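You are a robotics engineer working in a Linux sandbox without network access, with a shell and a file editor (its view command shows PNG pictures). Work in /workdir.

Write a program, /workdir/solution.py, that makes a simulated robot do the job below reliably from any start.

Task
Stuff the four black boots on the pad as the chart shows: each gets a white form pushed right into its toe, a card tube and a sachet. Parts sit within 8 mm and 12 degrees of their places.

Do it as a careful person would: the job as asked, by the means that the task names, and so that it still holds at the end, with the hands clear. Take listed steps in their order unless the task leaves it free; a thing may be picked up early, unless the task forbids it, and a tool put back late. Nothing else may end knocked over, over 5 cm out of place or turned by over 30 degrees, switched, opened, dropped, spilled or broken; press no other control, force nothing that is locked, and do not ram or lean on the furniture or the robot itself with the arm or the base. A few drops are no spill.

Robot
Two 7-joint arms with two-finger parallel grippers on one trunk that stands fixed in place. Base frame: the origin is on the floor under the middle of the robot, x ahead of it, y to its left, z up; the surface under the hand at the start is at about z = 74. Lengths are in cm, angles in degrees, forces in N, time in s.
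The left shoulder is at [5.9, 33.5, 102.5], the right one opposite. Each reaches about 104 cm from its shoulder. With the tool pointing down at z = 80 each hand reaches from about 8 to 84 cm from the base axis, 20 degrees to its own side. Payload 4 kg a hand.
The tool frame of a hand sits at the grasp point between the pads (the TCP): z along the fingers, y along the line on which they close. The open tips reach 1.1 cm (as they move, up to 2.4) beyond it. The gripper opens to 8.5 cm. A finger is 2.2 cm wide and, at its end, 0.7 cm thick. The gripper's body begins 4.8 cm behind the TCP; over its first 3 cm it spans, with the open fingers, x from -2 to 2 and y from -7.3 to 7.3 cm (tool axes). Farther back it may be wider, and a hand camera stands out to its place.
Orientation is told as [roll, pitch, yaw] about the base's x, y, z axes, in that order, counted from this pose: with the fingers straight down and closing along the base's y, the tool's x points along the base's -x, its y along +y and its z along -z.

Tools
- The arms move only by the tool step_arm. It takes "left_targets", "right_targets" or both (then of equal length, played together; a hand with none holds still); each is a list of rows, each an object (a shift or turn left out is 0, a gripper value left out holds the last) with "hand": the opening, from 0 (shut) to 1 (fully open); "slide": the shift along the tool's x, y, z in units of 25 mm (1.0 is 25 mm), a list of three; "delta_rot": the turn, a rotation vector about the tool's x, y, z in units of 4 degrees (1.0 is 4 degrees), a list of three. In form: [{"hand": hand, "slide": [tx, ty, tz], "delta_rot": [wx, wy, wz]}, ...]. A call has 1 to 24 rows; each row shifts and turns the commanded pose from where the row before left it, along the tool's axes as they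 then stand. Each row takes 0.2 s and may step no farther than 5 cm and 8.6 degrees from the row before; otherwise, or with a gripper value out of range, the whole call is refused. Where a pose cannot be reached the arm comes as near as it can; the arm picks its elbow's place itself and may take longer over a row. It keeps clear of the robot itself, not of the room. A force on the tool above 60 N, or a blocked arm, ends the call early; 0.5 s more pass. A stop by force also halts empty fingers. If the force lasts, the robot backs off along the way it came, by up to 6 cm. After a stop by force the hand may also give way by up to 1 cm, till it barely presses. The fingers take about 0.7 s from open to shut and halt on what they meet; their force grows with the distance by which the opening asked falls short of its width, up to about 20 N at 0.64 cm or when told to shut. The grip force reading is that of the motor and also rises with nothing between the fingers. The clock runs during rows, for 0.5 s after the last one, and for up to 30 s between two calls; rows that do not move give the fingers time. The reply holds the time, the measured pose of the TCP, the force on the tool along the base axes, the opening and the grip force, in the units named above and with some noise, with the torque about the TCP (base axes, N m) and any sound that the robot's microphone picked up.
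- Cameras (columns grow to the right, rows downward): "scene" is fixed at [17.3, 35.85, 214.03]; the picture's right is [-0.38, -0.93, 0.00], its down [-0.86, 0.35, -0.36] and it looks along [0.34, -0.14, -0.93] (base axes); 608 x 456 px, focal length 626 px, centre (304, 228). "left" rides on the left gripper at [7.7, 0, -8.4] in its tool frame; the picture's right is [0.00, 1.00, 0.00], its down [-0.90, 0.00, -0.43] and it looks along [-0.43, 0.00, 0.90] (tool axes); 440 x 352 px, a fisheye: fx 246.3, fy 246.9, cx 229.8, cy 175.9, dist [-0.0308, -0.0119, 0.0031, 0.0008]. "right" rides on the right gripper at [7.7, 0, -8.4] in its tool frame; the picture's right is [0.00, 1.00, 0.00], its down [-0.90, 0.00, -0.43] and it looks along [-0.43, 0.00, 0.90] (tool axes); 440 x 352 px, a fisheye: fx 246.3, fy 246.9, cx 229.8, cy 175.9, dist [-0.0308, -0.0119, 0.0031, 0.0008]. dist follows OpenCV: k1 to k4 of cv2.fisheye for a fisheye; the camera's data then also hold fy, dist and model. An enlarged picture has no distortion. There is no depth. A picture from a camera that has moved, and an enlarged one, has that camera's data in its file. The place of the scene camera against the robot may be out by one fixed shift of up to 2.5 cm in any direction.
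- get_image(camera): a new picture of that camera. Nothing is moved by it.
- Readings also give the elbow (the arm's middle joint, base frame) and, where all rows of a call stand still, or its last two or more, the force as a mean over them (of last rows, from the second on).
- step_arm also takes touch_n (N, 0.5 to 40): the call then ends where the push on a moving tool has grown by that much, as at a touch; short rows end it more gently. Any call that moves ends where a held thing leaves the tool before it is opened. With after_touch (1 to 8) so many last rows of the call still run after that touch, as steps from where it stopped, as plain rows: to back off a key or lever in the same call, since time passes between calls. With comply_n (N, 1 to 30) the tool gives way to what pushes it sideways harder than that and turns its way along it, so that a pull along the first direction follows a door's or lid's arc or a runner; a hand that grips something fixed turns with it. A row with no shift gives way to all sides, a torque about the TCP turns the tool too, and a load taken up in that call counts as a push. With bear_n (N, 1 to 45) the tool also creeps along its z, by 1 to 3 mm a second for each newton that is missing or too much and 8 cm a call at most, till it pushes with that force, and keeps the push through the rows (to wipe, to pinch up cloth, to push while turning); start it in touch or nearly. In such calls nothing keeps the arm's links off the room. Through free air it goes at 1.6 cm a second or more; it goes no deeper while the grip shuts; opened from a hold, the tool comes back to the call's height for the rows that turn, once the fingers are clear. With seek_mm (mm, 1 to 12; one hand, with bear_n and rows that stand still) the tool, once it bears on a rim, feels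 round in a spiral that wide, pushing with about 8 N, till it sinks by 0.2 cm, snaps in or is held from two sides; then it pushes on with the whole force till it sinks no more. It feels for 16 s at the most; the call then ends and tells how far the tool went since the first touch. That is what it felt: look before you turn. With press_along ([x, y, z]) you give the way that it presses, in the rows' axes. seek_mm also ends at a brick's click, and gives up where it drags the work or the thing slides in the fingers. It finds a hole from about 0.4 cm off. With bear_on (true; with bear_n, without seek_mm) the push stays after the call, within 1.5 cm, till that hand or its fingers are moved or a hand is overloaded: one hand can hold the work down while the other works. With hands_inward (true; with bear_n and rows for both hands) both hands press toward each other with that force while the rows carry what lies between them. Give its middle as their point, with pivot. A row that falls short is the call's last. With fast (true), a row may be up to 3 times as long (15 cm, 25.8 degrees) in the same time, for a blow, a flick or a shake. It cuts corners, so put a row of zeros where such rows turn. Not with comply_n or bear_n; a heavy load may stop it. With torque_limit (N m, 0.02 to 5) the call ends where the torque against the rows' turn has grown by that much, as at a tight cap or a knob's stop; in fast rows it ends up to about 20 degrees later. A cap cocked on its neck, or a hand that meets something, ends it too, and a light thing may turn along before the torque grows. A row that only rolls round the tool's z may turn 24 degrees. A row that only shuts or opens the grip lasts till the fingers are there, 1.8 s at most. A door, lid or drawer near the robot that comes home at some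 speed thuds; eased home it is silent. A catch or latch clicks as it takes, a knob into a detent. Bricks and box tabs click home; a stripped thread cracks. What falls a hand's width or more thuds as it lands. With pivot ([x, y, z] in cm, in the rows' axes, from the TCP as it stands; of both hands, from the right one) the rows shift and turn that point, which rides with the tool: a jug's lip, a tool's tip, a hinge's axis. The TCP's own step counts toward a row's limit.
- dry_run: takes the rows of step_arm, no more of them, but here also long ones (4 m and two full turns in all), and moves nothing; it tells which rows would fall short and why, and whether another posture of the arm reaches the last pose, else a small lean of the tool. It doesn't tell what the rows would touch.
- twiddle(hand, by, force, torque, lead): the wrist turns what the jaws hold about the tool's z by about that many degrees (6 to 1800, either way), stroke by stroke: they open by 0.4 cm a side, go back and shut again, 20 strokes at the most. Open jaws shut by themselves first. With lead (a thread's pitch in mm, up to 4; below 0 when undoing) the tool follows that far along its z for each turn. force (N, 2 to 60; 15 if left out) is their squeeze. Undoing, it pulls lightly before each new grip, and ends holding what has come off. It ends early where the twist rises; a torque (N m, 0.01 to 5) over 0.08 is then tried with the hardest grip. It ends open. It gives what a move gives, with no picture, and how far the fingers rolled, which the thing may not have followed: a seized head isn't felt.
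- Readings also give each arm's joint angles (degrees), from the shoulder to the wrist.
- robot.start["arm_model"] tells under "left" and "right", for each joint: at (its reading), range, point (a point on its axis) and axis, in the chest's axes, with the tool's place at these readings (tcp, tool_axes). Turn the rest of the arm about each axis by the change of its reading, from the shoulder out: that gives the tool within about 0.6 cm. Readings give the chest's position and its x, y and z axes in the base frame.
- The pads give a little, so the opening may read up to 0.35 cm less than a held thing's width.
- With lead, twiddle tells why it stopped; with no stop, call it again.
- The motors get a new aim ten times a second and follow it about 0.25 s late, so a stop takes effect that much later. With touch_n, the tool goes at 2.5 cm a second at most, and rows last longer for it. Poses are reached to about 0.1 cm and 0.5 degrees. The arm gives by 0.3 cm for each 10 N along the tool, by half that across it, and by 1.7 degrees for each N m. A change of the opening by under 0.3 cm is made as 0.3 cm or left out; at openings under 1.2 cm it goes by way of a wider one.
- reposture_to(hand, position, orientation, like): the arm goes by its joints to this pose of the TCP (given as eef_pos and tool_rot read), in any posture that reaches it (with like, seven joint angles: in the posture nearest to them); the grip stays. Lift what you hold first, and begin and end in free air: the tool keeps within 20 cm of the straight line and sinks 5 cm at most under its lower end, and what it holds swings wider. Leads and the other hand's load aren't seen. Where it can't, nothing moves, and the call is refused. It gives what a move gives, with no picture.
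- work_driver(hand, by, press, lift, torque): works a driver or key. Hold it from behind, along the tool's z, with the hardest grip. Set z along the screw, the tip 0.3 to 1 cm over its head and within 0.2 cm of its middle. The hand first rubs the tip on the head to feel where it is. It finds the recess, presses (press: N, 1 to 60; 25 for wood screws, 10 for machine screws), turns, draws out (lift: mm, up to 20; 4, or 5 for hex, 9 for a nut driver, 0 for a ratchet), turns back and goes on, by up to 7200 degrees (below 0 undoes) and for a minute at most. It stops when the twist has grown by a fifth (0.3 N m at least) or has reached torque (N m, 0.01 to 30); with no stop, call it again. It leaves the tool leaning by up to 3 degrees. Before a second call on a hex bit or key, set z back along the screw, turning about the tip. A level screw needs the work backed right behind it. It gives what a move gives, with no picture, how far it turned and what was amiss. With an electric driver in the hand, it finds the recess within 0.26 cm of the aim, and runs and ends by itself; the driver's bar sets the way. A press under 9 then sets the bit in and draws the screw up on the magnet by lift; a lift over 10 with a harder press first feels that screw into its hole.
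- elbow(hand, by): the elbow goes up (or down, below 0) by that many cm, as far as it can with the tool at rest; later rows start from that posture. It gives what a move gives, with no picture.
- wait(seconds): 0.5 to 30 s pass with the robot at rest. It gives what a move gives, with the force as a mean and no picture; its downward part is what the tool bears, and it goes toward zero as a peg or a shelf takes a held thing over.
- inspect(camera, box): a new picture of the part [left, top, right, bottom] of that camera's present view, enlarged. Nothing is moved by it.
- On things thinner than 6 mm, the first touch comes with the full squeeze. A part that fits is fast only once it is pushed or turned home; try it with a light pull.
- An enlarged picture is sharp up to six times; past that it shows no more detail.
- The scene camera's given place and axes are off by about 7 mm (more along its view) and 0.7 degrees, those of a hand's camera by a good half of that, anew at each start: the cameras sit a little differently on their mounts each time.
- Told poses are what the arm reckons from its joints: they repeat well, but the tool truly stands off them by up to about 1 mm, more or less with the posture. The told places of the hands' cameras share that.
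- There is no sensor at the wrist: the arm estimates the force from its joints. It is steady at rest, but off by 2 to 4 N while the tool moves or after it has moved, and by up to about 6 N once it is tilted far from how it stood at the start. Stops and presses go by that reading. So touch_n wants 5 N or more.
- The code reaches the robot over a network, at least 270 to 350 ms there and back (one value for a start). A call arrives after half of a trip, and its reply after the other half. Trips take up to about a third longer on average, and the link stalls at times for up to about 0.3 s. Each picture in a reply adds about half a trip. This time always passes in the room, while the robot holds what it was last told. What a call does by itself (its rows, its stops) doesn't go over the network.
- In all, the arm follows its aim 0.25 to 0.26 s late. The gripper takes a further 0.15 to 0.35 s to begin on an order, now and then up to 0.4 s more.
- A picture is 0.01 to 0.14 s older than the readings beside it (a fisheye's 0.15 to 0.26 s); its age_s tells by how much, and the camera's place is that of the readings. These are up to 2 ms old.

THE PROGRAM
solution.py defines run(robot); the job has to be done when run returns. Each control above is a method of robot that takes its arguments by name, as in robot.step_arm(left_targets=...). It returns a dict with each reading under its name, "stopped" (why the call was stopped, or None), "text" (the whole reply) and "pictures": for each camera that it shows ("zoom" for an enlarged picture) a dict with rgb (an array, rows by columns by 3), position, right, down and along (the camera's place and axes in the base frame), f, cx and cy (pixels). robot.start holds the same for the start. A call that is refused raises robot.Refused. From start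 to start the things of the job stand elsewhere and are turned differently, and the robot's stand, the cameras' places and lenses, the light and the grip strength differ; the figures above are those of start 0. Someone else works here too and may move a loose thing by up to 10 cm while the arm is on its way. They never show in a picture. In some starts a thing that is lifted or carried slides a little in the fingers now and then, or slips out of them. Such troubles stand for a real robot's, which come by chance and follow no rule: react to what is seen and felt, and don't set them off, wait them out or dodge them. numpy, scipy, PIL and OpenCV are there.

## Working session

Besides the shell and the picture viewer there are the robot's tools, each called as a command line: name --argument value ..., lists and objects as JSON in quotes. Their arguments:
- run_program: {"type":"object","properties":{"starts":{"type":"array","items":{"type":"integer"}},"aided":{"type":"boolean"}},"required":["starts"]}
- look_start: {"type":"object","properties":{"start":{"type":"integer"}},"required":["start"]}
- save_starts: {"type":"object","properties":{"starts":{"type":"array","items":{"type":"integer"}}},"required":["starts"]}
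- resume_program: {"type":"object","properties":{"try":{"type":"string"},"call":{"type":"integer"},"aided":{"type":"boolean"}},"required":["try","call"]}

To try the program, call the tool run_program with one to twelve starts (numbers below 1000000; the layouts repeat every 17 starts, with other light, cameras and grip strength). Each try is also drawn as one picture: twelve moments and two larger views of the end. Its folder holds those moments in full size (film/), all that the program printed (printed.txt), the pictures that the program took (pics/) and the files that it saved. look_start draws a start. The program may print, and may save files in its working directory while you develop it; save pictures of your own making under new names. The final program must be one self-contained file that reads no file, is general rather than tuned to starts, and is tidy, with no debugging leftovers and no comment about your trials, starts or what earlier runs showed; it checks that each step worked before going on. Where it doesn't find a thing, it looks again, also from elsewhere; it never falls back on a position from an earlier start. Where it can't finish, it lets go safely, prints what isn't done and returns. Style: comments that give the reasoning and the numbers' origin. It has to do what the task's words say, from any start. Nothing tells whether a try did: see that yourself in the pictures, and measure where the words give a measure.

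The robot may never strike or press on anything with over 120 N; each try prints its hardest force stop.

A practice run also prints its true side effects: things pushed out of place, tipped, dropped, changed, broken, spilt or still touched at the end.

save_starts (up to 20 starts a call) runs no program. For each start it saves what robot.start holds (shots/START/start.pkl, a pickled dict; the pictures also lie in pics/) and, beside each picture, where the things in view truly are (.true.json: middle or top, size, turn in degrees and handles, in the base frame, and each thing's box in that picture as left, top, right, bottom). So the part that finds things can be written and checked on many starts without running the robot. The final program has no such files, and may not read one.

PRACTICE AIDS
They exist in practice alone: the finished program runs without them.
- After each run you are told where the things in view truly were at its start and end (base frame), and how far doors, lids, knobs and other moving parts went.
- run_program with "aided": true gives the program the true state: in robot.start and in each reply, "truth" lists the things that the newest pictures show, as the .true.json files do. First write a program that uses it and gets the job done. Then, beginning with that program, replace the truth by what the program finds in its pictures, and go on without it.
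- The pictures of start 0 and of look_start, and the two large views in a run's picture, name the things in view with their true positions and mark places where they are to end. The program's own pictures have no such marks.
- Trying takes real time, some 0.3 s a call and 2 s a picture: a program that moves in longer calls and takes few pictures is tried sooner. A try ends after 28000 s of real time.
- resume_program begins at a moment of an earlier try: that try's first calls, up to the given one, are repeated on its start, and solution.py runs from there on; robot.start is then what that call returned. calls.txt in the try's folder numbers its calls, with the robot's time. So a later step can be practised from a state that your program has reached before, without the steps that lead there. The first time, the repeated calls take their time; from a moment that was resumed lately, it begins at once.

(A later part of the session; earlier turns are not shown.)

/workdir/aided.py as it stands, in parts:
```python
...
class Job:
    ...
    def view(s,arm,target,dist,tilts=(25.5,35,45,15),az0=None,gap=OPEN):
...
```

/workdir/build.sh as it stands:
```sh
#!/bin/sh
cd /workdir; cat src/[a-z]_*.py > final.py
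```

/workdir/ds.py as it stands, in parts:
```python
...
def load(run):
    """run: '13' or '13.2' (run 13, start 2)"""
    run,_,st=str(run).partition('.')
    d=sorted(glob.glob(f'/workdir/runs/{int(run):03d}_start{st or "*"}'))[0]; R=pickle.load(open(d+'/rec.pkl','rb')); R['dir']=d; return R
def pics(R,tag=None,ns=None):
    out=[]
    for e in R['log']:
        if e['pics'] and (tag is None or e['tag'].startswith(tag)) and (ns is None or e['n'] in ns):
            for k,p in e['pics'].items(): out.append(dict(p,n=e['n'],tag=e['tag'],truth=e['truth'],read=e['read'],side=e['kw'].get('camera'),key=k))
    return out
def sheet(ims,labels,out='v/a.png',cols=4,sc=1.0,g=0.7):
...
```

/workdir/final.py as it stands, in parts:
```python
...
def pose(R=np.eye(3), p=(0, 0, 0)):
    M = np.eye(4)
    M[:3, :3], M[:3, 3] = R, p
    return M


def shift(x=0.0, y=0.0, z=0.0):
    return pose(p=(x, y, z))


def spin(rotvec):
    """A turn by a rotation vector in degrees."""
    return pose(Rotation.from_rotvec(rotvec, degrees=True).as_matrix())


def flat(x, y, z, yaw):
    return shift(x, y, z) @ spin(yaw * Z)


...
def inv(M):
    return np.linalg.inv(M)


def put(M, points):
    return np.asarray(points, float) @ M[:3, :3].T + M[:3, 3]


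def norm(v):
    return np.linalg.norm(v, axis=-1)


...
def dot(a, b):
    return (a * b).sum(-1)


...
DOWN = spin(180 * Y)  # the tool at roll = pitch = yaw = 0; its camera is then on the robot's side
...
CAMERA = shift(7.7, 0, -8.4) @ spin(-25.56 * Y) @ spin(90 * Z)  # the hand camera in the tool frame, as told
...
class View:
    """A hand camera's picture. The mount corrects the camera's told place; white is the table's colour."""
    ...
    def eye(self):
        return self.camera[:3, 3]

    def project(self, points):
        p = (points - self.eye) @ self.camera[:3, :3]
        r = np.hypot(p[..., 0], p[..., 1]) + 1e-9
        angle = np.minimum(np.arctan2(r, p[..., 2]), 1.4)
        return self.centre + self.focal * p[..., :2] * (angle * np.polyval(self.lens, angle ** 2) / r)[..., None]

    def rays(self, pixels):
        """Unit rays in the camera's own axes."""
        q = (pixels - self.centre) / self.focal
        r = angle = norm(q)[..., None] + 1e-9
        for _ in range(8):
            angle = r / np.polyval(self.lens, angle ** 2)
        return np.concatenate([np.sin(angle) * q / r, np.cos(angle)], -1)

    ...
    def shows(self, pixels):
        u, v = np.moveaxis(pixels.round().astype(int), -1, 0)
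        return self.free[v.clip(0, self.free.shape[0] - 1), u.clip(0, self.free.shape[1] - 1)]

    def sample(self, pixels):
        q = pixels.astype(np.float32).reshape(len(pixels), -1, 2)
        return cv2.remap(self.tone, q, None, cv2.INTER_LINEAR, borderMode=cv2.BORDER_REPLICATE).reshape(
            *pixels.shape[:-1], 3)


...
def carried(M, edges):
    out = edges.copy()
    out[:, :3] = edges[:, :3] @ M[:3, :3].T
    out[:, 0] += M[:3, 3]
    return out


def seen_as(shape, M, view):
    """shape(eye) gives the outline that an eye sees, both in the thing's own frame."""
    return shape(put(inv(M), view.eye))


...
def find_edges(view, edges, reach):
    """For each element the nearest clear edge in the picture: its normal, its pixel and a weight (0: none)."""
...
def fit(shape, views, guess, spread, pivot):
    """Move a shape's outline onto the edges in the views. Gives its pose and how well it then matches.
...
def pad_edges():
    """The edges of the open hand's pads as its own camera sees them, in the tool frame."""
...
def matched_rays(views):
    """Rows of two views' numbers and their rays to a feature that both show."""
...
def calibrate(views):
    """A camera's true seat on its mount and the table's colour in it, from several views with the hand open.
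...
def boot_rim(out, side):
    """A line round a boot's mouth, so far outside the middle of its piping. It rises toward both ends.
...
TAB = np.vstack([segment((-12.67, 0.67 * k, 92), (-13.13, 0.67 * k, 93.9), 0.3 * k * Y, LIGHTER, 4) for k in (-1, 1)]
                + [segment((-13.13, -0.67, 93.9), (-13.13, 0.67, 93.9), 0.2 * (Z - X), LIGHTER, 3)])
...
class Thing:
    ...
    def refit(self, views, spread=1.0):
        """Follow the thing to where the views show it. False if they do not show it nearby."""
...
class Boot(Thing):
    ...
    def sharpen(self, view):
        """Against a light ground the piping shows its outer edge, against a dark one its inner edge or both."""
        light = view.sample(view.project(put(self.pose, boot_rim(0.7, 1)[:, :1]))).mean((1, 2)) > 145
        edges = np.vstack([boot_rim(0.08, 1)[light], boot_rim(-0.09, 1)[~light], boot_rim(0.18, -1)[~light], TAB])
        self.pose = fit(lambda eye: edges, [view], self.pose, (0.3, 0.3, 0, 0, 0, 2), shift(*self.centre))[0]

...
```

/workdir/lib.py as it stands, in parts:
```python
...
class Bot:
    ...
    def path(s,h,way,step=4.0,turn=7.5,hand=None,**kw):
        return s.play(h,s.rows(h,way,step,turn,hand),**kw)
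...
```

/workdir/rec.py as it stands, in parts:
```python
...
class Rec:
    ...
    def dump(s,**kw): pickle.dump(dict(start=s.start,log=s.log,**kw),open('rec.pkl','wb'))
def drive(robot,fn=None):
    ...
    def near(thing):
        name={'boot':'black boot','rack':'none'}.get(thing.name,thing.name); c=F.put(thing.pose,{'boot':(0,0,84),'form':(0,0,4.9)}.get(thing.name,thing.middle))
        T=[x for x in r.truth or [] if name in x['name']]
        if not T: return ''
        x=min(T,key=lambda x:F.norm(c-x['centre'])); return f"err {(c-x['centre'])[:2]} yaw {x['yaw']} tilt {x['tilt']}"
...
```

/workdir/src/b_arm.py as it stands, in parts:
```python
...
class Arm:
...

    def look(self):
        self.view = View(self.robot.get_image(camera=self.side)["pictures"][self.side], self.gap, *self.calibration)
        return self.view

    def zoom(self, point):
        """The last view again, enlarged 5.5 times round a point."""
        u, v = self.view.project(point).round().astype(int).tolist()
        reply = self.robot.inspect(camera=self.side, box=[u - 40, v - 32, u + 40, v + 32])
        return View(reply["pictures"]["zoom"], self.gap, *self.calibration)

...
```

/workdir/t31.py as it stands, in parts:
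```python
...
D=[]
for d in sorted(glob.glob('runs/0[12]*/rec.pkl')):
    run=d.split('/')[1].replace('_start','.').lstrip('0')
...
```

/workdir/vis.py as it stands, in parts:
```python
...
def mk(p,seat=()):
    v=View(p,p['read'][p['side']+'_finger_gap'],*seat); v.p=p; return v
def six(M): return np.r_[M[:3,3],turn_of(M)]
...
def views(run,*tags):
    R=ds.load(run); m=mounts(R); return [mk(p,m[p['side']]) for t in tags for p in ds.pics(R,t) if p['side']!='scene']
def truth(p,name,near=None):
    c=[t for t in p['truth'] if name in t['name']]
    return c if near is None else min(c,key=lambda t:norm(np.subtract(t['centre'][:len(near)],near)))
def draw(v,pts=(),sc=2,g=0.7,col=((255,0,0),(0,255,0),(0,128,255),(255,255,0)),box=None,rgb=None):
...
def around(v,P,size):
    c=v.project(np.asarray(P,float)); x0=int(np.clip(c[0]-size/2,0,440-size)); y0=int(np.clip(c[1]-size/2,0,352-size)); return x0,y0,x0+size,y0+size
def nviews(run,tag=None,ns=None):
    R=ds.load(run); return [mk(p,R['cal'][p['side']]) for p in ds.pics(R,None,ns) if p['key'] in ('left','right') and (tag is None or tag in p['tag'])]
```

```bash
cd /workdir; cat > t33.py <<'E'
from vis import *
D=pickle.load(open('racks.pkl','rb')); ims=[];lab=[]
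for run,n,p,cal,M,s in D:
    if (run,n) in (('28.11',174),('28.5',240)):
        v=mk(p,cal); M,a=fit(rack_outline,[v],M,(1.2,1.2,0,0,0,7),shift(*M[:3,3])); E=carried(M,seen_as(rack_outline,M,v)); ac,px,w=find_edges(v,E,2.5); at=v.project(E[:,0])
        good=(w>0.2)&(abs(dot(at-px,ac))<0.8); sh=v.shows(at)
        ims.append(draw(v,[E[sh&~good,0],E[sh&good,0]],sc=3,box=around(v,M[:3,3],200))); lab.append(f'{run} {n}'); print(v.eye,w.round(1)[sh],dot(at-px,ac).round(1)[sh])
ds.sheet(ims,lab,cols=2,g=1)
E
python t33.py
```

```text
[42.   -9.09 94.8 ] [0.4 0.4 0.4 0.4 0.  0.  0.  0.  0.  0.  0.  0.  0.  0.  0.  0.3 0.4 0.5 0.8 0.8 0.9 0.3 0.3 0.3 0.3 0.4 0.4 0.4 0.4 0.4 0.4 0.8 0.8 0.8 0.  0.5 0.9 0.9 0.7 0.6 0.8 0.9
 0.8 0.4 0.3 0.3 0.4 0.  0.  0.  0.  0.  0.  0.  0.  0.  0.  0.2 0.4 0.7 0.3 0.7 0.8 0.9 0.9] [-0.  -0.3 -0.  -0.1  2.2  2.2  2.2  2.2  2.   2.2  1.7  1.7  2.2  2.2  2.2 -1.5 -1.5 -1.1  1.  -2.  -1.9 -0.4 -0.4 -0.2 -0.4 -0.3 -0.  -0.4 -0.2 -0.4 -0.2  2.   1.9
  1.3  2.2  1.4  0.9  0.2 -0.1 -0.4  0.3 -0.1 -0.2 -1.  -0.9 -1.  -0.9  2.2  2.2  2.2  2.2  2.2  2.2  1.8  1.7  1.7  2.2  0.7  1.1  0.3 -1.5  0.8  1.1 -0.   0.1]
[ 37.52 -14.28  82.56] [0.  0.  0.  0.  0.4 0.4 0.4 0.4 0.4 0.4 0.9 0.9 0.9 0.9 0.8 0.6 0.8 0.9 0.9 0.9 0.7 0.8 0.  0.4 0.4 0.4 0.4 0.4 0.4 0.4 0.4 0.4 0.  0.  0.7 0.6 0.8 0.8 0.6 0.5 0.7 0.7
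 0.8 0.8 0.  0.2 0.  0.  0.  0.  0.  0.  0.  0.4 0.  0.5 0.3 0.5 0.  0.  0.7 0.7 0.7 0.8 0.8 0.8 0.2 0.3 0.3 0.4 0.4 0.4 0.4 0.4 0.4 0.4 0.8 0.8 0.8 0.8 0.9 0.9 0.9 0.9
 0.9 0.9 0.8 0.9] [ 2.2  2.2  2.2  2.2 -0.5 -0.7 -0.2 -0.4 -0.6 -0.3  0.8  0.5  0.3  0.6  0.5 -0.1 -0.2 -0.1  0.3 -0.  -1.  -0.6  1.7 -0.7 -0.9 -0.7 -1.1 -0.8 -0.9 -1.2 -1.1 -1.3  1.7
  2.2  2.2 -0.   0.2 -0.1 -0.6 -0.3 -0.3 -0.1 -0.2  0.1  2.2 -0.   1.7  2.2  2.2  1.7  1.7  2.1  1.7 -1.   2.2 -1.6 -1.2 -0.1  2.2  2.2 -1.7 -1.4 -1.9  0.2 -0.2  0.
  0.2 -0.1 -1.  -1.  -1.  -0.9 -1.1 -0.8 -0.5 -0.5  0.9  1.   1.   1.1  0.5  0.1  0.3  0.2  0.  -0.1  0.3  0.6]
```

View /workdir/v/a.png

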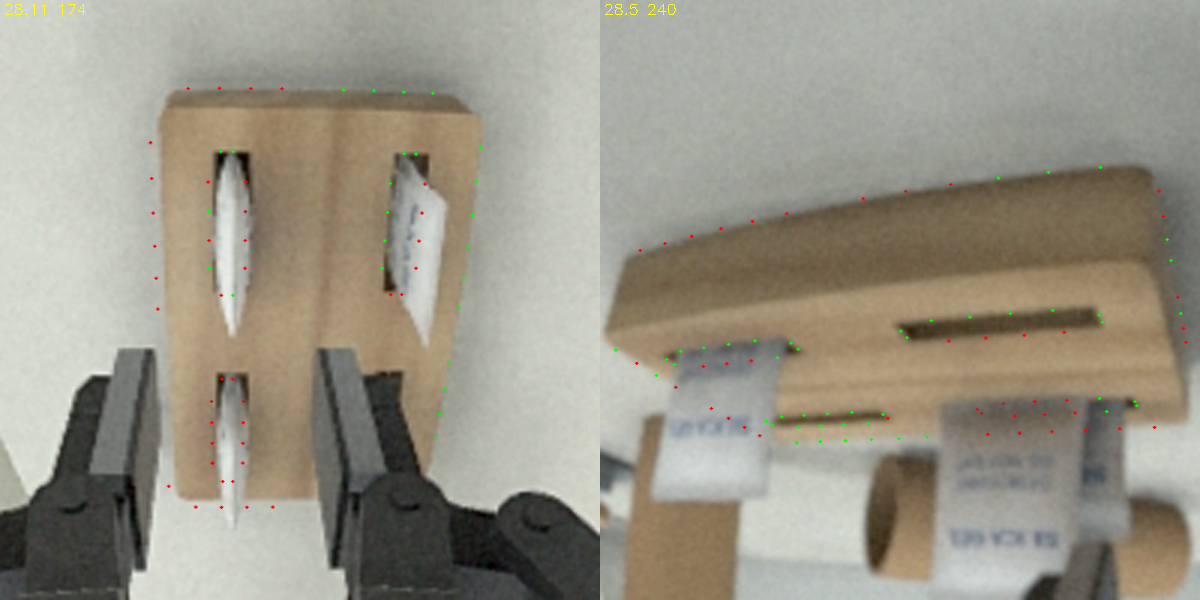

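```bash
cd /workdir; grep "\] boot" runs/028_start11/log.txt | head -12; cat > t34.py <<'E'
from vis import *
import glob
for d in sorted(glob.glob('runs/0[12]*/rec.pkl')):
    run=d.split('/')[1].replace('_start','.').lstrip('0')
    if int(run.split('.')[0]) not in (19,20,23,26,27,28): continue
    R=ds.load(run); out=run
    for s in ('left','right'):
        # depth error as told by the boots' mouths seen from straight above
        V=[v for v in nviews(run,'inspect') if v.p['side']==s][:6]; dz=[]
        for v in V:
            T=truth(v.p,'black boot',v.eye[:2]+(7,0)); b=Boot(flat(*T['centre'][:2],0,T['yaw']))
            light = v.sample(v.project(put(b.pose, boot_rim(0.7, 1)[:, :1]))).mean((1, 2)) > 145
            edges = np.vstack([boot_rim(0.08, 1)[light], boot_rim(-0.09, 1)[~light], boot_rim(0.18, -1)[~light], TAB])
            M,sc=fit(lambda eye:edges,[v],b.pose,(0.4,0.4,0.6,0,0,0),shift(*b.centre)); dz.append(M[2,3])
        out+=f'  {s[0]} {six(R["cal"][s][0])} dz {np.median(dz) if dz else 9:.2f}'
    print(out)
E
python t34.py
```

```text
[49] boot 0.70 [47.95 -1.7  91.  ] -0.2 err [-0.1  -0.13] yaw 0.0 tilt 0
[52] boot 0.66 [47.93  9.73 91.  ] 0.1 err [-0.12  0.24] yaw 0.0 tilt 0
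[55] boot 0.68 [47.95 23.5  91.  ] -0.0 err [-0.1  -0.11] yaw 0.0 tilt 0
[58] boot 0.70 [48.12 34.94 91.  ] 0.4 err [0.07 0.3 ] yaw 0.0 tilt 0
[67] boot 0.72 [48.   34.92 91.  ] 0.2 err [-0.05  0.24] yaw 0.0 tilt 0
[94] boot 0.66 [47.98 34.93 91.  ] 0.1 err [-0.07  0.25] yaw 0.0 tilt 0
[111] boot 0.68 [48.01 34.91 91.  ] 0.1 err [-0.04  0.22] yaw 0.0 tilt 0
[114] boot 0.61 [47.95 23.53 91.  ] 0.0 err [-0.1  -0.07] yaw 0.0 tilt 0
[139] boot 0.85 [48.05 23.22 91.  ] -0.1 err [-0.   -0.39] yaw 0.0 tilt 0
[156] boot 0.87 [48.03 23.23 91.  ] -0.2 err [-0.02 -0.39] yaw 0.0 tilt 0
[162] boot 0.65 [48.13 34.96 91.  ] 0.6 err [0.08 0.33] yaw 0.0 tilt 0
[197] boot 0.70 [48.   34.93 91.  ] 0.2 err [-0.05  0.26] yaw 0.0 tilt 0
19.22  l [ 0.39  0.25  0.18 -0.37  0.15 -0.12] dz 0.21  r [-0.05  0.09  0.14 -0.06 -0.03 -0.31] dz 0.20
19.25  l [ 0.26 -0.15  0.19 -0.31  0.03  0.23] dz 0.22  r [-0.23  0.03 -0.17  0.05  0.08 -0.7 ] dz 0.29
19.30  l [-0.11  0.43  0.14  0.19 -0.21 -0.14] dz 0.20  r [ 0.28  0.2  -0.82 -0.05 -0.26 -0.03] dz 0.04
19.31  l [-0.03 -0.16  0.58  0.14  0.31  0.21] dz 0.05  r [ 0.01 -0.    0.25 -0.23  0.39 -0.24] dz 0.26
20.23  l [ 0.05  0.32  0.5  -0.08  0.02  0.04] dz 0.12  r [0.16 0.17 0.34 0.13 0.2  0.07] dz 0.36
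20.24  l [ 0.28 -0.08 -0.13  0.09  0.22 -0.75] dz -0.03  r [ 0.29  0.34  0.01  0.12  0.2  -0.07] dz 0.29
20.25  l [ 0.26 -0.15  0.19 -0.32  0.02  0.2 ] dz 0.23  r [-0.23  0.03 -0.17  0.02  0.1  -0.7 ] dz 0.24
20.26  l [-0.19 -0.03 -0.18  0.01  0.08  0.21] dz 0.19  r [ 0.03  0.03 -0.35  0.18  0.16 -0.18] dz 0.17
23.24  l [ 0.29 -0.08 -0.13  0.1   0.23 -0.72] dz -0.02  r [ 0.29  0.34  0.01  0.11  0.19 -0.07] dz 0.28
23.25  l [ 0.26 -0.15  0.19 -0.32  0.01  0.21] dz 0.10  r [-0.23  0.03 -0.17  0.04  0.11 -0.71] dz 0.25
23.26  l [-0.2  -0.03 -0.18  0.01  0.1   0.2 ] dz 0.14  r [ 0.05  0.04 -0.36  0.24  0.12 -0.11] dz 0.14
26.101  l [ 0.01  0.56  0.44  0.15 -0.31  0.42] dz 0.25  r [-0.02  0.23  0.54  0.05  0.58  0.25] dz 0.25
26.24  l [ 0.28 -0.08 -0.13  0.09  0.23 -0.77] dz -0.03  r [ 0.29  0.35  0.01  0.12  0.18 -0.02] dz 0.29
26.26  l [-0.19 -0.03 -0.18 -0.    0.09  0.21] dz 0.15  r [ 0.03  0.04 -0.35  0.2   0.18 -0.2 ] dz 0.15
26.30  l [-0.1   0.43  0.14  0.17 -0.25 -0.12] dz 0.16  r [ 0.29  0.2  -0.82 -0.06 -0.31  0.01] dz 0.02
27.101  l [ 0.02  0.56  0.44  0.15 -0.32  0.43] dz 0.25  r [-0.03  0.23  0.54  0.06  0.61  0.24] dz 0.24
27.24  l [ 0.29 -0.07 -0.13  0.11  0.21 -0.71] dz -0.03  r [ 0.29  0.35  0.01  0.12  0.18 -0.03] dz 0.28
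27.26  l [-0.2  -0.03 -0.18  0.    0.11  0.15] dz 0.18  r [ 0.03  0.04 -0.35  0.2   0.16 -0.15] dz 0.13
28.11  l [-0.07 -0.12 -0.93 -0.21  0.22  0.26] dz -0.29  r [ 0.08  0.28  0.03  0.23  0.22 -0.04] dz 0.18
28.2  l [ 0.19  0.14 -0.22 -0.17 -0.16  0.12] dz 0.11  r [ 0.07  0.16  0.38  0.19 -0.38  0.2 ] dz 0.28
28.5  l [ 0.32 -0.4   0.58 -0.03  0.32  0.15] dz 0.04  r [-0.26 -0.01  0.48 -0.12 -0.22 -0.33] dz 0.19
```

```bash
cd /workdir; cat > t35.py <<'E'
from vis import *
import sys
ims=[];lab=[]
for run,s in [a.split(':') for a in sys.argv[1:]]:
    R=ds.load(run); V=[v for v in nviews(run,'survey') if v.p['side']==s]; v=V[0]
    rgb=np.mean([x.rgb for x in V],0); pads=carried(v.told@inv(CAMERA),pad_edges())
    a=draw(v,[pads[:,0]],sc=3,rgb=rgb,g=0.55,box=(0,190,440,352)); ims.append(a); lab.append(run+s+str(six(R['cal'][s][0])))
ds.sheet(ims,lab,cols=1,g=1)
E
python t35.py 28.11:left 28.11:right
```

```text
(no output)
```

View /workdir/v/a.png

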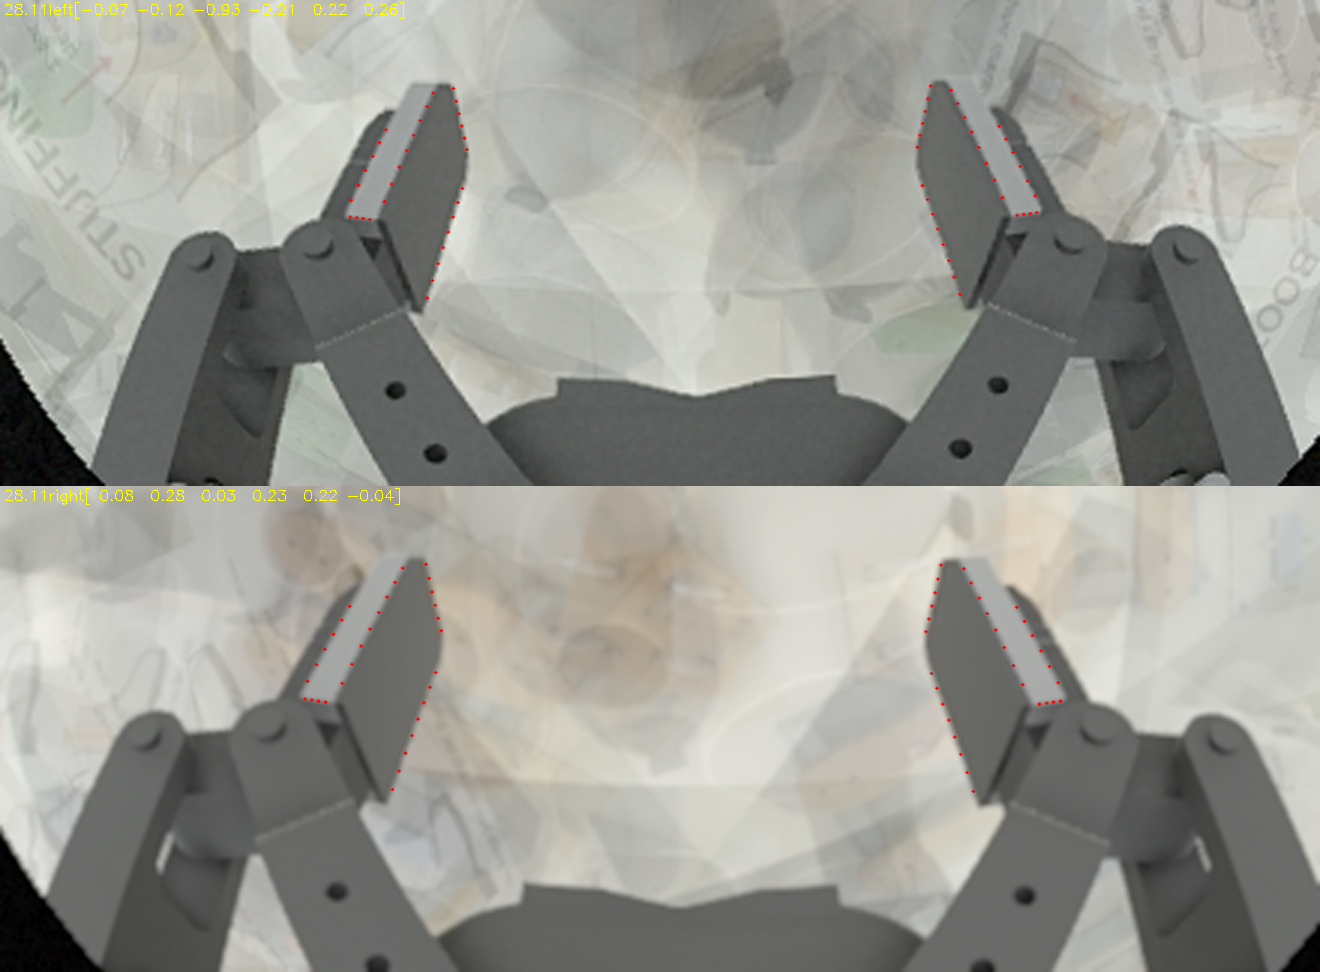

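```bash
cd /workdir; cat > t36.py <<'E'
from vis import *
import sys,final as F
def cal(views,freef):
    pairs, told = matched_rays(views), np.array([view.told for view in views]); v0=views[0]; f0=v0.focal.copy()
    eye=copy.copy(v0); eye.camera=np.eye(4); pa,pb=eye.project(pairs[:,2:5]),eye.project(pairs[:,5:])
    mount = lambda x: shift(*x[:3]) @ spin(x[3:6])
    def ray_misses(x, k):
        eye.focal=f0*(1+freef*x[6]/100)
        A, B = ((told @ mount(x))[pairs[k, j].astype(int)] for j in (0, 1))
        a, b = dot(A[:, :3, :3], eye.rays(pa[k])[:, None]), dot(B[:, :3, :3], eye.rays(pb[k])[:, None])
        across_a, across_b = (np.cross(B[:, :3, 3] - A[:, :3, 3], ray) for ray in (a, b))
        return f0[0] * dot(across_a, b) / np.hypot(norm(across_a), norm(across_b))
    hand = copy.copy(views[0]); hand.tone, hand.free = np.mean([view.tone for view in views], 0), np.ones_like(hand.free)
    pads = carried(hand.told @ inv(CAMERA), pad_edges()); x = np.zeros(7); allk=np.arange(len(pairs))
    for limit, reach in ((6, 0), (2, 0), (1.5, 3), (1, 2),(1,2)):
        good = allk[abs(ray_misses(x, allk)) < limit]
        hand.camera = hand.told @ mount(x); hand.focal=f0*(1+freef*x[6]/100)
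        if reach == 3:
            moved = fit(lambda eye: pads, [hand], np.eye(4), (0.6, 0.6, 0.6, 0, 0, 0), hand.told)[0]
            x[:3] -= moved[:3, 3] @ hand.told[:3, :3]; hand.camera = hand.told @ mount(x)
        across, pixels, weight = find_edges(hand, pads, max(reach, 2))
        def misses(x):
            hand.camera = hand.told @ mount(x); hand.focal=f0*(1+freef*x[6]/100)
            on_pads = (reach > 0) * weight * dot(hand.project(pads[:, 0]) - pixels, across)
            return np.r_[ray_misses(x, good) * min(1, 10 / np.sqrt(len(good) + 1)), on_pads, 0.5 * x[:6],0.1*x[6]]
        x = least_squares(misses, x, loss="soft_l1", f_scale=0.3).x
        if limit==2: x0=x.copy()
    return x,len(good),np.std(ray_misses(x,good)),x0
if __name__=='__main__':
  for run in sys.argv[1:]:
    R=ds.load(run)
    for s in ('left','right'):
        V=[mk(p) for p in ds.pics(R) if 'survey' in p['tag'] and p['side']==s]
        a=cal(V,0); b=cal(V,1); print(run,s[0],V[0].focal.round(1),a[0][:3],a[1],round(a[2],2),'| f',b[0][[0,1,2,6]],b[1],round(b[2],2),'rays only',b[3][[2,6]],a[3][2].round(2))
E
python t36.py 28.11 28.2 28.5 19.30 19.31 20.23 20.24 26.101; python - <<'E'
import ds
for r in ('28.11','28.2','28.5','19.30','19.31'):
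    R=ds.load(r); print(r,R['start']['chest position'],[t['centre'][2] for t in R['start']['truth']][:9])
E
```

```text
28.11 l [246.3 246.9] [-0.07 -0.13 -0.93] 923 0.38 | f [-0.05 -0.13 -0.84 -0.68] 924 0.31 rays only [-1.58  0.22] -1.48
28.11 r [246.3 246.9] [0.08 0.28 0.03] 369 0.33 | f [ 0.08  0.28  0.04 -0.11] 372 0.34 rays only [ 0.03 -0.22] -0.15
28.2 l [246.3 246.9] [ 0.19  0.14 -0.22] 826 0.33 | f [ 0.2   0.14 -0.15 -0.5 ] 833 0.32 rays only [-0.08 -0.49] -0.36
28.2 r [246.3 246.9] [0.07 0.16 0.38] 695 0.3 | f [0.07 0.16 0.38 0.02] 695 0.3 rays only [ 0.56 -0.12] 0.49
28.5 l [246.3 246.9] [ 0.31 -0.4   0.58] 840 0.32 | f [ 0.32 -0.4   0.58 -0.03] 840 0.32 rays only [0.35 0.15] 0.45
28.5 r [246.3 246.9] [-0.26 -0.01  0.48] 420 0.35 | f [-0.27 -0.01  0.52 -0.32] 420 0.34 rays only [0.16 0.23] 0.32
19.30 l [246.3 246.9] [-0.11  0.43  0.14] 979 0.28 | f [-0.11  0.43  0.13  0.1 ] 979 0.28 rays only [ 0.87 -0.64] 0.31
19.30 r [246.3 246.9] [ 0.28  0.2  -0.82] 271 0.37 | f [ 0.27  0.2  -0.8  -0.14] 269 0.36 rays only [-0.42 -0.43] -0.73
19.31 l [246.3 246.9] [-0.03 -0.16  0.58] 1491 0.29 | f [-0.02 -0.16  0.6  -0.19] 1489 0.28 rays only [0.45 0.01] 0.46
19.31 r [246.3 246.9] [ 0.01 -0.    0.25] 287 0.4 | f [ 0.01 -0.    0.25 -0.05] 285 0.4 rays only [ 0.28 -0.12] 0.21
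20.23 l [246.3 246.9] [0.05 0.32 0.5 ] 1090 0.3 | f [ 0.05  0.32  0.51 -0.05] 1090 0.3 rays only [-0.06  0.76] 0.48
20.23 r [246.3 246.9] [0.16 0.17 0.34] 297 0.37 | f [ 0.15  0.18  0.36 -0.19] 301 0.38 rays only [0.2 0. ] 0.24
20.24 l [246.3 246.9] [ 0.29 -0.08 -0.13] 942 0.29 | f [ 0.29 -0.08 -0.12 -0.06] 941 0.29 rays only [-0.14  0.01] -0.13
20.24 r [246.3 246.9] [0.29 0.34 0.01] 555 0.3 | f [ 0.28  0.34  0.02 -0.05] 555 0.29 rays only [ 0.4  -0.29] 0.09
26.101 l [246.3 246.9] [0.01 0.56 0.44] 847 0.33 | f [ 0.02  0.56  0.5  -0.5 ] 845 0.3 rays only [ 1.26 -1.28] 0.32
26.101 r [246.3 246.9] [-0.02  0.23  0.54] 457 0.35 | f [-0.02  0.23  0.54  0.03] 457 0.34 rays only [ 0.86 -0.31] 0.66
28.11 [0.01, -0.0, 102.5] [74.2, 84.2, 84.2, 84.2, 84.2, 78.9, 82.0, 77.1, 78.9]
28.2 [0.0, 0.0, 102.5] [74.2, 84.2, 84.2, 84.2, 84.2, 78.9, 82.0, 77.1, 78.9]
28.5 [0.01, 0.02, 102.48] [74.2, 84.2, 84.2, 84.2, 84.2, 78.9, 82.0, 77.1, 78.9]
19.30 [0.0, 0.01, 102.48] [74.2, 84.2, 84.2, 84.2, 84.2, 78.9, 82.0, 77.1, 78.9]
19.31 [-0.01, 0.02, 102.48] [74.2, 84.2, 84.2, 84.2, 84.2, 78.9, 82.0, 77.1, 78.9]
```

```bash
cd /workdir; grep "tube_in" runs/028_start11/log.txt | head -8; cat > t37.py <<'E'
from vis import *
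import sys
for run in sys.argv[1:]:
  R=ds.load(run)
  for v in nviews(run):
    if v.p['n']>230: break
    for name,shape,z in (('tube',tube_outline,74),('rack',rack_outline,74)):
        if name=='rack':
            S=[t for t in R['start']['truth'] if 'sachet' in t['name']]; G=[flat(*(np.add(S[1]['centre'],S[2]['centre'])/2)[:2],74,S[0]['yaw'])]
        else: G=[shift(*t['centre'][:2],t['centre'][2]-8) for t in truth(v.p,'tube') if t['tilt']<1][:4]
        for M in G:
            c=put(M,(0,0,2 if name=='rack' else 14))
            if not v.shows(v.project(c)) or norm(v.project(c)-v.centre)>90 or norm(v.eye-c)>40: continue
            P=pose(v.camera[:3,:3],c); A,s=fit(shape,[v],M,(0.5,0.5,1.2,0,0,1),P)
            if s>0.6: print(run,v.p['n'],v.p['side'][0],name,'dist %.0f'%norm(v.eye-c),'gap %.1f'%v.gap,'s %.2f'%s,(put(A@inv(M),c)-c)@v.camera[:3,:3])
E
python t37.py 28.11 | sort -k3,3 -k4,4 -k6,6n | awk 'NR%2==0'
```

```text
[67] tube_in 0.50 False False
[94] tube_in 0.49 False False
[111] tube_in 0.96 [-0.01  0.03 -0.57] err [-0.02  0.03] yaw -83.0 tilt 1
[114] tube_in 0.49 False False
[139] tube_in 0.34 False False
[156] tube_in 0.99 [-0.13 -0.15  0.01] err [-0.1  -0.22] yaw -144.0 tilt 1
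[162] tube_in 0.97 [-0.14 -0.01 -0.58] err [-0.03  0.04] yaw -83.0 tilt 1
[197] tube_in 0.96 [-0.01  0.02 -0.55] err [-0.03  0.05] yaw -83.0 tilt 1
28.11 188 l rack dist 33 gap 8.5 s 0.70 [-0.16 -0.02  0.48]
28.11 215 l rack dist 33 gap 8.5 s 0.70 [-0.14 -0.02  0.47]
28.11 212 l rack dist 35 gap 8.5 s 0.65 [-0.05 -0.01  0.5 ]
28.11 117 l tube dist 18 gap 8.0 s 0.86 [-0.02 -0.03  0.47]
28.11 97 l tube dist 18 gap 8.0 s 0.80 [-0.1   0.04  0.44]
28.11 117 l tube dist 19 gap 8.0 s 0.89 [-0.03  0.06  0.48]
28.11 133 r rack dist 33 gap 8.5 s 0.75 [ 0.1   0.11 -0.03]
28.11 89 r rack dist 34 gap 8.5 s 0.70 [ 0.15  0.08 -0.15]
28.11 83 r tube dist 20 gap 8.5 s 0.80 [0.14 0.11 0.  ]
28.11 83 r tube dist 21 gap 8.5 s 0.80 [ 0.16  0.17 -0.01]
28.11 18 r tube dist 29 gap 8.5 s 0.77 [-0.17  0.11  0.19]
28.11 7 r tube dist 35 gap 8.5 s 0.78 [0.04 0.19 0.28]
28.11 21 r tube dist 38 gap 8.5 s 0.77 [ 0.21 -0.06  0.18]
28.11 10 r tube dist 39 gap 8.5 s 0.72 [0.06 0.04 0.78]
```

```bash
cd /workdir; cat > t38.py <<'E'
from vis import *
import glob
for run in ('28.11','28.2','28.5','19.30','19.31','20.23','20.24','26.101'):
    R=ds.load(run); out=run
    for s in ('left','right'):
        p=[p for p in ds.pics(R) if p['side']==s][2]; rd=p['read']; v=mk(p)
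        T=pose(Rotation.from_euler('xyz',rd[s+'_tool_rot'],degrees=True).as_matrix(),rd[s+'_eef_pos'])@DOWN
        out+=f" {six(inv(T@CAMERA)@v.told)} gap {v.gap} c {v.centre}"
    print(out)
E
python t38.py; python - <<'E'
import ds
R=ds.load('28.11'); print(R['start']['text'][:1500])
E
```

```text
28.11 [ 0.02 -0.01  0.59  0.08 -0.03 -0.02] gap 8.53 c [229.8 175.9] [ 0.13 -0.12 -0.    0.04  0.   -0.04] gap 8.53 c [229.8 175.9]
28.2 [-0.04  0.09  0.11  0.07 -0.04  0.13] gap 8.52 c [229.8 175.9] [-0.06  0.25  0.03  0.09  0.09  0.06] gap 8.52 c [229.8 175.9]
28.5 [ 0.02  0.01  0.08  0.18 -0.06 -0.03] gap 8.52 c [229.8 175.9] [ 0.06 -0.05 -0.06  0.04  0.05 -0.09] gap 8.52 c [229.8 175.9]
19.30 [-0.03  0.05  0.08  0.06 -0.02 -0.06] gap 8.53 c [229.8 175.9] [ 0.11  0.15  0.02  0.07  0.04 -0.1 ] gap 8.53 c [229.8 175.9]
19.31 [-0.01  0.08  0.11  0.05 -0.01  0.11] gap 8.53 c [229.8 175.9] [ 0.11  0.22  0.    0.09 -0.05  0.02] gap 8.53 c [229.8 175.9]
20.23 [-0.01  0.06  0.1   0.11 -0.06 -0.01] gap 8.53 c [229.8 175.9] [ 0.05  0.18 -0.    0.04  0.05 -0.07] gap 8.53 c [229.8 175.9]
20.24 [0.03 0.03 0.06 0.15 0.03 0.17] gap 8.51 c [229.8 175.9] [ 0.15 -0.05  0.    0.07 -0.08  0.05] gap 8.51 c [229.8 175.9]
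26.101 [-0.03  0.03  0.07  0.1  -0.04  0.01] gap 8.51 c [229.8 175.9] [-0.06  0.17  0.03  0.01  0.01 -0.  ] gap 8.51 c [229.8 175.9]
t: 0.0
left_eef_pos: [45.16, 8.73, 107.85]
left_tool_rot: [0.0, 0.0, 0.0]
left_ft_force: [0.0, 0.0, 0.0]
left_wrist_torque: [0.0, 0.0, 0.0]
left_finger_gap: 8.53
left_finger_force: 0.0
left_joint angles: [17.6, 22.2, -21.8, 74.5, 8.1, 84.8, 141.3]
left_elbow: [21.11, 28.81, 141.51]
right_eef_pos: [45.84, -29.2, 103.89]
right_tool_rot: [0.0, 0.0, 0.0]
right_ft_force: [0.0, 0.0, 0.0]
right_wrist_torque: [0.0, 0.0, 0.0]
right_finger_gap: 8.53
right_finger_force: 0.0
right_joint angles: [-43.7, 37.5, -85.7, 90.8, 37.4, 86.7, 136.6]
right_elbow: [23.4, -51.11, 136.29]
chest position: [0.01, -0.0, 102.5]
chest axes: [[1.0, -0.0002, 0.0], [0.0002, 1.0, 0.0], [0.0, 0.0, 1.0]]
```

```bash
cd /workdir; cat > t39.py <<'E'
from vis import *
import glob,json
def seat(rd,p,s):
    T=pose(Rotation.from_euler('xyz',rd[s+'_tool_rot'],degrees=True).as_matrix(),rd[s+'_eef_pos'])@DOWN
    return six(inv(T@CAMERA)@pose(Rotation.from_matrix(np.c_[p['right'],p['down'],p['along']]).as_matrix(),p['position']))
for run in ('28.11','28.2','19.30','26.101'):
    R=ds.load(run)
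    for s in ('left','right'):
        D=np.array([seat(p['read'],p,s) for p in ds.pics(R) if p['side']==s and p['key']==s])
        print(run,s[0],len(D),'mean',D.mean(0),'sd',D.std(0),'start',seat(R['start'],R['start']['pictures'][s],s))
for f in sorted(glob.glob('shots/*/start.pkl'),key=lambda f:int(f.split('/')[1])):
    S=pickle.load(open(f,'rb')); print(f.split('/')[1],*[seat(S,S['pictures'][s],s) for s in ('left','right')])
R=ds.load('28.11'); e=[e for e in R['log'] if e['name']=='get_image'][3]; print(e['read'].keys(), {k:v for k,v in list(e['pics'].values())[0].items() if k!='rgb'})
E
python t39.py
```

```text
28.11 l 99 mean [-0.03  0.01  0.6   0.04  0.01 -0.02] sd [0.04 0.03 0.03 0.03 0.05 0.04] start [ 0.01  0.01  0.61  0.11  0.04 -0.01]
28.11 r 17 mean [ 0.13  0.1   0.01  0.05 -0.04 -0.01] sd [0.09 0.11 0.03 0.04 0.05 0.04] start [-0.19 -0.04 -0.01  0.1   0.02  0.03]
28.2 l 33 mean [0.01 0.05 0.11 0.03 0.01 0.05] sd [0.04 0.05 0.04 0.05 0.07 0.04] start [-0.   -0.06  0.07  0.19 -0.06  0.05]
28.2 r 22 mean [-0.15  0.04  0.    0.01  0.    0.06] sd [0.08 0.11 0.03 0.05 0.05 0.03] start [ 0.21 -0.01 -0.02  0.16 -0.08  0.07]
19.30 l 60 mean [ 0.03  0.03  0.06  0.03  0.01 -0.03] sd [0.03 0.03 0.03 0.05 0.05 0.04] start [-0.02 -0.01  0.07  0.08 -0.02 -0.05]
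19.30 r 16 mean [-0.05  0.13 -0.01  0.04 -0.01 -0.04] sd [0.09 0.07 0.03 0.04 0.04 0.03] start [ 0.04 -0.1  -0.08  0.15  0.01 -0.04]
26.101 l 44 mean [ 0.    0.02  0.06  0.   -0.01  0.02] sd [0.03 0.04 0.02 0.05 0.05 0.03] start [-0.01 -0.03  0.04  0.16 -0.02 -0.02]
26.101 r 24 mean [-0.1  -0.01 -0.01  0.02 -0.04  0.01] sd [0.06 0.08 0.03 0.05 0.05 0.04] start [0.14 0.04 0.01 0.18 0.01 0.06]
0 [ 0.02 -0.01  0.09  0.03 -0.07 -0.03] [-0.18  0.03  0.03 -0.02 -0.05  0.02]
1 [-0.    0.01  0.06  0.07  0.03 -0.1 ] [-0.12  0.08  0.06  0.09 -0.   -0.17]
2 [-0.   -0.06  0.07  0.19 -0.06  0.05] [ 0.21 -0.01 -0.02  0.16 -0.08  0.07]
3 [-0.03 -0.03  0.08  0.01  0.02 -0.11] [ 0.06 -0.13 -0.08  0.07 -0.   -0.11]
4 [ 0.02 -0.03  0.08  0.01  0.   -0.05] [ 0.16  0.04  0.03  0.05 -0.    0.  ]
5 [-0.01  0.    0.07  0.13  0.13 -0.07] [-0.11 -0.    0.01  0.05  0.09 -0.  ]
6 [ 0.02  0.    0.07  0.16 -0.04 -0.06] [-0.09  0.12  0.02  0.08 -0.07 -0.08]
7 [ 0.03 -0.07  0.09 -0.02  0.04 -0.12] [ 0.15  0.11  0.06  0.02  0.09 -0.08]
8 [ 0.02  0.03  0.1   0.1   0.03 -0.04] [-0.18  0.12  0.03  0.02  0.05 -0.01]
9 [0.03 0.   0.08 0.04 0.04 0.01] [-0.15  0.09  0.03  0.12  0.07  0.02]
10 [-0.02  0.02  0.08  0.06 -0.02  0.  ] [-0.06 -0.08 -0.06  0.07 -0.03 -0.01]
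11 [ 0.01  0.01  0.61  0.11  0.04 -0.01] [-0.19 -0.04 -0.01  0.1   0.02  0.03]
12 [ 0.    0.    0.1   0.05 -0.05  0.04] [-0.14 -0.07 -0.06  0.05  0.01  0.07]
13 [ 0.06 -0.02  0.06  0.07 -0.05 -0.05] [0.05 0.2  0.04 0.01 0.01 0.03]
14 [ 0.02 -0.04  0.08  0.09  0.06 -0.06] [ 0.16  0.11  0.01  0.07  0.08 -0.03]
15 [-0.01  0.05  0.05  0.15 -0.03  0.07] [-0.15  0.02  0.01  0.11 -0.02  0.03]
16 [-0.03 -0.06  0.04 -0.06  0.08  0.01] [ 0.16 -0.05 -0.03 -0.08  0.08 -0.03]
dict_keys(['stopped', 't', 'left_eef_pos', 'left_tool_rot', 'left_ft_force', 'left_mean force', 'left_wrist_torque', 'left_finger_gap', 'left_finger_force', 'left_joint angles', 'left_elbow', 'right_eef_pos', 'right_tool_rot', 'right_ft_force', 'right_mean force', 'right_wrist_torque', 'right_finger_gap', 'right_finger_force', 'right_joint angles', 'right_elbow', "right joints allow a turn about the tool's z of", 'chest position', 'chest axes']) {'position': array([ 54.47, -16.18, 117.11]), 'right': array([ 0.87,  0.5 , -0.  ]), 'down': array([ 0.47, -0.81,  0.35]), 'along': array([ 0.17, -0.3 , -0.94]), 'f': 246.3, 'cx': 229.8, 'cy': 175.9, 'fy': 246.9, 'dist': array([-0.03, -0.01,  0.  ,  0.  ]), 'model': 'fisheye', 'age_s': 0.245}
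```

```bash
cd /workdir; cat > t40.py <<'E'
from vis import *
import glob,json
def tool(rd,s): return pose(Rotation.from_euler('xyz',rd[s+'_tool_rot'],degrees=True).as_matrix(),rd[s+'_eef_pos'])@DOWN
def retold(p):
    C=tool(p['read'],p['side'])@CAMERA; return dict(p,position=C[:3,3],right=C[:3,0],down=C[:3,1],along=C[:3,2])
if __name__=='__main__':
 for run in ('28.11','28.2','28.5','19.30','19.31','20.23','20.24','26.101'):
    R=ds.load(run)
    for s in ('left','right'):
        P=[p for p in ds.pics(R) if p['side']==s and p['key']==s]
        D=np.array([p['position']-(tool(p['read'],s)@CAMERA)[:3,3] for p in P]); out=f'{run} {s[0]} base {D.mean(0)} sd {D.std(0)}'
        for conv in (lambda p:p,retold):
            V=[mk(conv(p)) for p in P if 'survey' in p['tag']]; cal=calibrate(V); E=[]
            for p in [p for p in P if 'inspect' in p['tag']][:10]:
                v=mk(conv(p),cal); T=truth(p,'black boot',v.eye[:2]+(7,0)); B=flat(*T['centre'][:2],0,T['yaw']); b=Boot(B); b.refit([v]); b.sharpen(v); E.append((b.centre-put(B,b.middle))[:2])
            out+=f' | {np.mean(E,0)} {np.std(E,0)}'
        print(out)
E
python t40.py
```

```text
28.11 l base [ 0.02  0.   -0.59] sd [0.04 0.08 0.03] | [-0.05  0.13] [0.07 0.15] | [0.06 0.08] [0.03 0.11]
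28.11 r base [-0.05 -0.21 -0.  ] sd [0.03 0.04 0.02] | [-0.01 -0.37] [0.01 0.  ] | [ 0.05 -0.16] [0.   0.01]
28.2 l base [-0.07 -0.01 -0.11] sd [0.02 0.03 0.04] | [-0.07  0.16] [0.05 0.09] | [0.04 0.19] [0.05 0.08]
28.2 r base [-0.08  0.18 -0.  ] sd [0.03 0.03 0.03] | [0.09 0.05] [0.01 0.  ] | [ 0.17 -0.12] [0.02 0.01]
28.5 l base [ 0.    0.01 -0.06] sd [0.03 0.03 0.02] | [-0.02  0.11] [0.03 0.08] | [0.   0.08] [0.03 0.08]
28.5 r base [-0.02 -0.16  0.02] sd [0.02 0.03 0.02] | [ 0.03 -0.21] [0.02 0.01] | [ 0.04 -0.07] [0.01 0.01]
19.30 l base [-0.04 -0.02 -0.07] sd [0.02 0.03 0.02] | [-0.03 -0.08] [0.04 0.09] | [ 0.04 -0.06] [0.04 0.08]
19.30 r base [-0.17  0.04  0.01] sd [0.02 0.03 0.03] | [-0.16 -0.06] [0.01 0.1 ] | [ 0.02 -0.09] [0.01 0.11]
19.31 l base [-0.05 -0.02 -0.1 ] sd [0.03 0.03 0.02] | [ 0.   -0.03] [0.03 0.08] | [ 0.07 -0.01] [0.04 0.06]
19.31 r base [-0.17  0.09 -0.  ] sd [0.03 0.03 0.03] | [-0.12  0.05] [0.01 0.04] | [ 0.06 -0.05] [0.02 0.04]
20.23 l base [-0.05 -0.01 -0.07] sd [0.02 0.03 0.02] | [-0.05 -0.08] [0.04 0.14] | [ 0.01 -0.05] [0.04 0.14]
20.23 r base [-0.13  0.09  0.01] sd [0.02 0.03 0.02] | [ 0.02 -0.01] [0.03 0.12] | [ 0.16 -0.1 ] [0.03 0.11]
20.24 l base [-0.   -0.   -0.08] sd [0.02 0.03 0.02] | [ 0.01 -0.03] [0.03 0.13] | [-0.02 -0.02] [0.03 0.13]
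20.24 r base [-0.12 -0.14  0.  ] sd [0.02 0.02 0.02] | [-0.02 -0.2 ] [0.04 0.12] | [ 0.08 -0.07] [0.05 0.12]
26.101 l base [-0.03 -0.   -0.06] sd [0.03 0.02 0.02] | [-0.09 -0.  ] [0.03 0.08] | [-0.02  0.  ] [0.04 0.08]
26.101 r base [-0.02  0.14  0.01] sd [0.03 0.02 0.02] | [-0.1   0.14] [0.03 0.04] | [-0.05 -0.01] [0.04 0.04]
```

```bash
cd /workdir; python - <<'E'
def sub(f,a,b):
    s=open(f).read(); assert s.count(a)==1,(f,a,s.count(a)); open(f,'w').write(s.replace(a,b))
sub('src/b_arm.py','''    def look(self):
        self.view = View(self.robot.get_image(camera=self.side)["pictures"][self.side], self.gap, *self.calibration)
        return self.view
''','''    def as_view(self, picture):
        # The camera's place is reckoned from the tool's, since it is the tool that has to meet what is seen.
        return View({**picture, "position": put(self.pose, CAMERA[:3, 3])}, self.gap, *self.calibration)

    def look(self):
        self.view = self.as_view(self.robot.get_image(camera=self.side)["pictures"][self.side])
        return self.view
''')
sub('src/b_arm.py','''        return View(reply["pictures"]["zoom"], self.gap, *self.calibration)''','''        return self.as_view(reply["pictures"]["zoom"])''')
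sub('vis.py','''    v=View(p,p['read']''','''    rd=p['read']; s=p['side']; T=pose(Rotation.from_euler('xyz',rd[s+'_tool_rot'],degrees=True).as_matrix(),rd[s+'_eef_pos'])@DOWN
    v=View(dict(p,position=put(T,CAMERA[:3,3])),p['read']''')
sub('vis.py','''    R=ds.load(run); return [mk(p,R['cal'][p['side']])''','''    R=ds.load(run); recal(R); return [mk(p,R['cal'][p['side']])''')
open('vis.py','a').write('''def recal(R):
    """runs before 029 were calibrated on the told camera place"""
    if int(R['dir'].split('/')[-1][:3])>=29: return
    f=R['dir']+'/cal2.pkl'
    if not os.path.exists(f):
        pickle.dump({s:calibrate(V) if (V:=[mk(p) for p in ds.pics(R) if 'survey' in p['tag'] and p['side']==s]) else R['cal'][s] for s in ('left','right')},open(f,'wb'))
    R['cal']=pickle.load(open(f,'rb'))
''')
E
./build.sh; cat > t41.py <<'E'
from vis import *
import sys
# rummage triples round dropped sachets
SETS=[('28.2',(186,194)),('28.2',(231,242)),('28.5',(183,194)),('28.5',(269,280)),('28.5',(292,300))]
if __name__=='__main__':
  ims=[];lab=[]
  for run,(a,b) in SETS:
    V=nviews(run,ns=set(range(a,b+1))); S=truth(V[0].p,'sachet'); print(run,a,[(t['centre'],t['yaw'],t['tilt']) for t in S])
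    c=np.mean([t['centre'] for t in S if t['centre'][1]<0],0)
    for v in V: ims.append(draw(v,[],sc=2,box=around(v,c,150),g=1)); lab.append(f"{run} {v.p['n']}")
  ds.sheet(ims,lab,cols=6,g=1,sc=0.8)
E
python t41.py
```

```text
28.2 186 [([41.8, -10.2, 77.0], -88.0, 60), ([42.4, -23.4, 77.1], -88.0, 0), ([47.2, -16.0, 77.1], -88.0, 0)]
28.2 231 [([41.8, -10.3, 77.0], -88.0, 60), ([42.5, -25.9, 76.6], -88.0, 90), ([45.6, 35.1, 80.3], -3.0, 2)]
28.5 183 [([54.3, -20.0, 78.8], -90.0, 0), ([50.2, -26.3, 77.1], -90.0, 0), ([55.1, -19.0, 77.1], -90.0, 0)]
28.5 269 [([54.2, -19.9, 78.8], -91.0, 0), ([46.1, -30.8, 76.0], -178.0, 90), ([55.1, -19.0, 77.1], -90.0, 0), ([49.8, 30.4, 80.3], -2.0, 2)]
28.5 292 [([51.7, -20.0, 76.6], -87.0, 90), ([46.1, -30.8, 76.0], -178.0, 90), ([55.3, -19.0, 77.1], -89.0, 0)]
```

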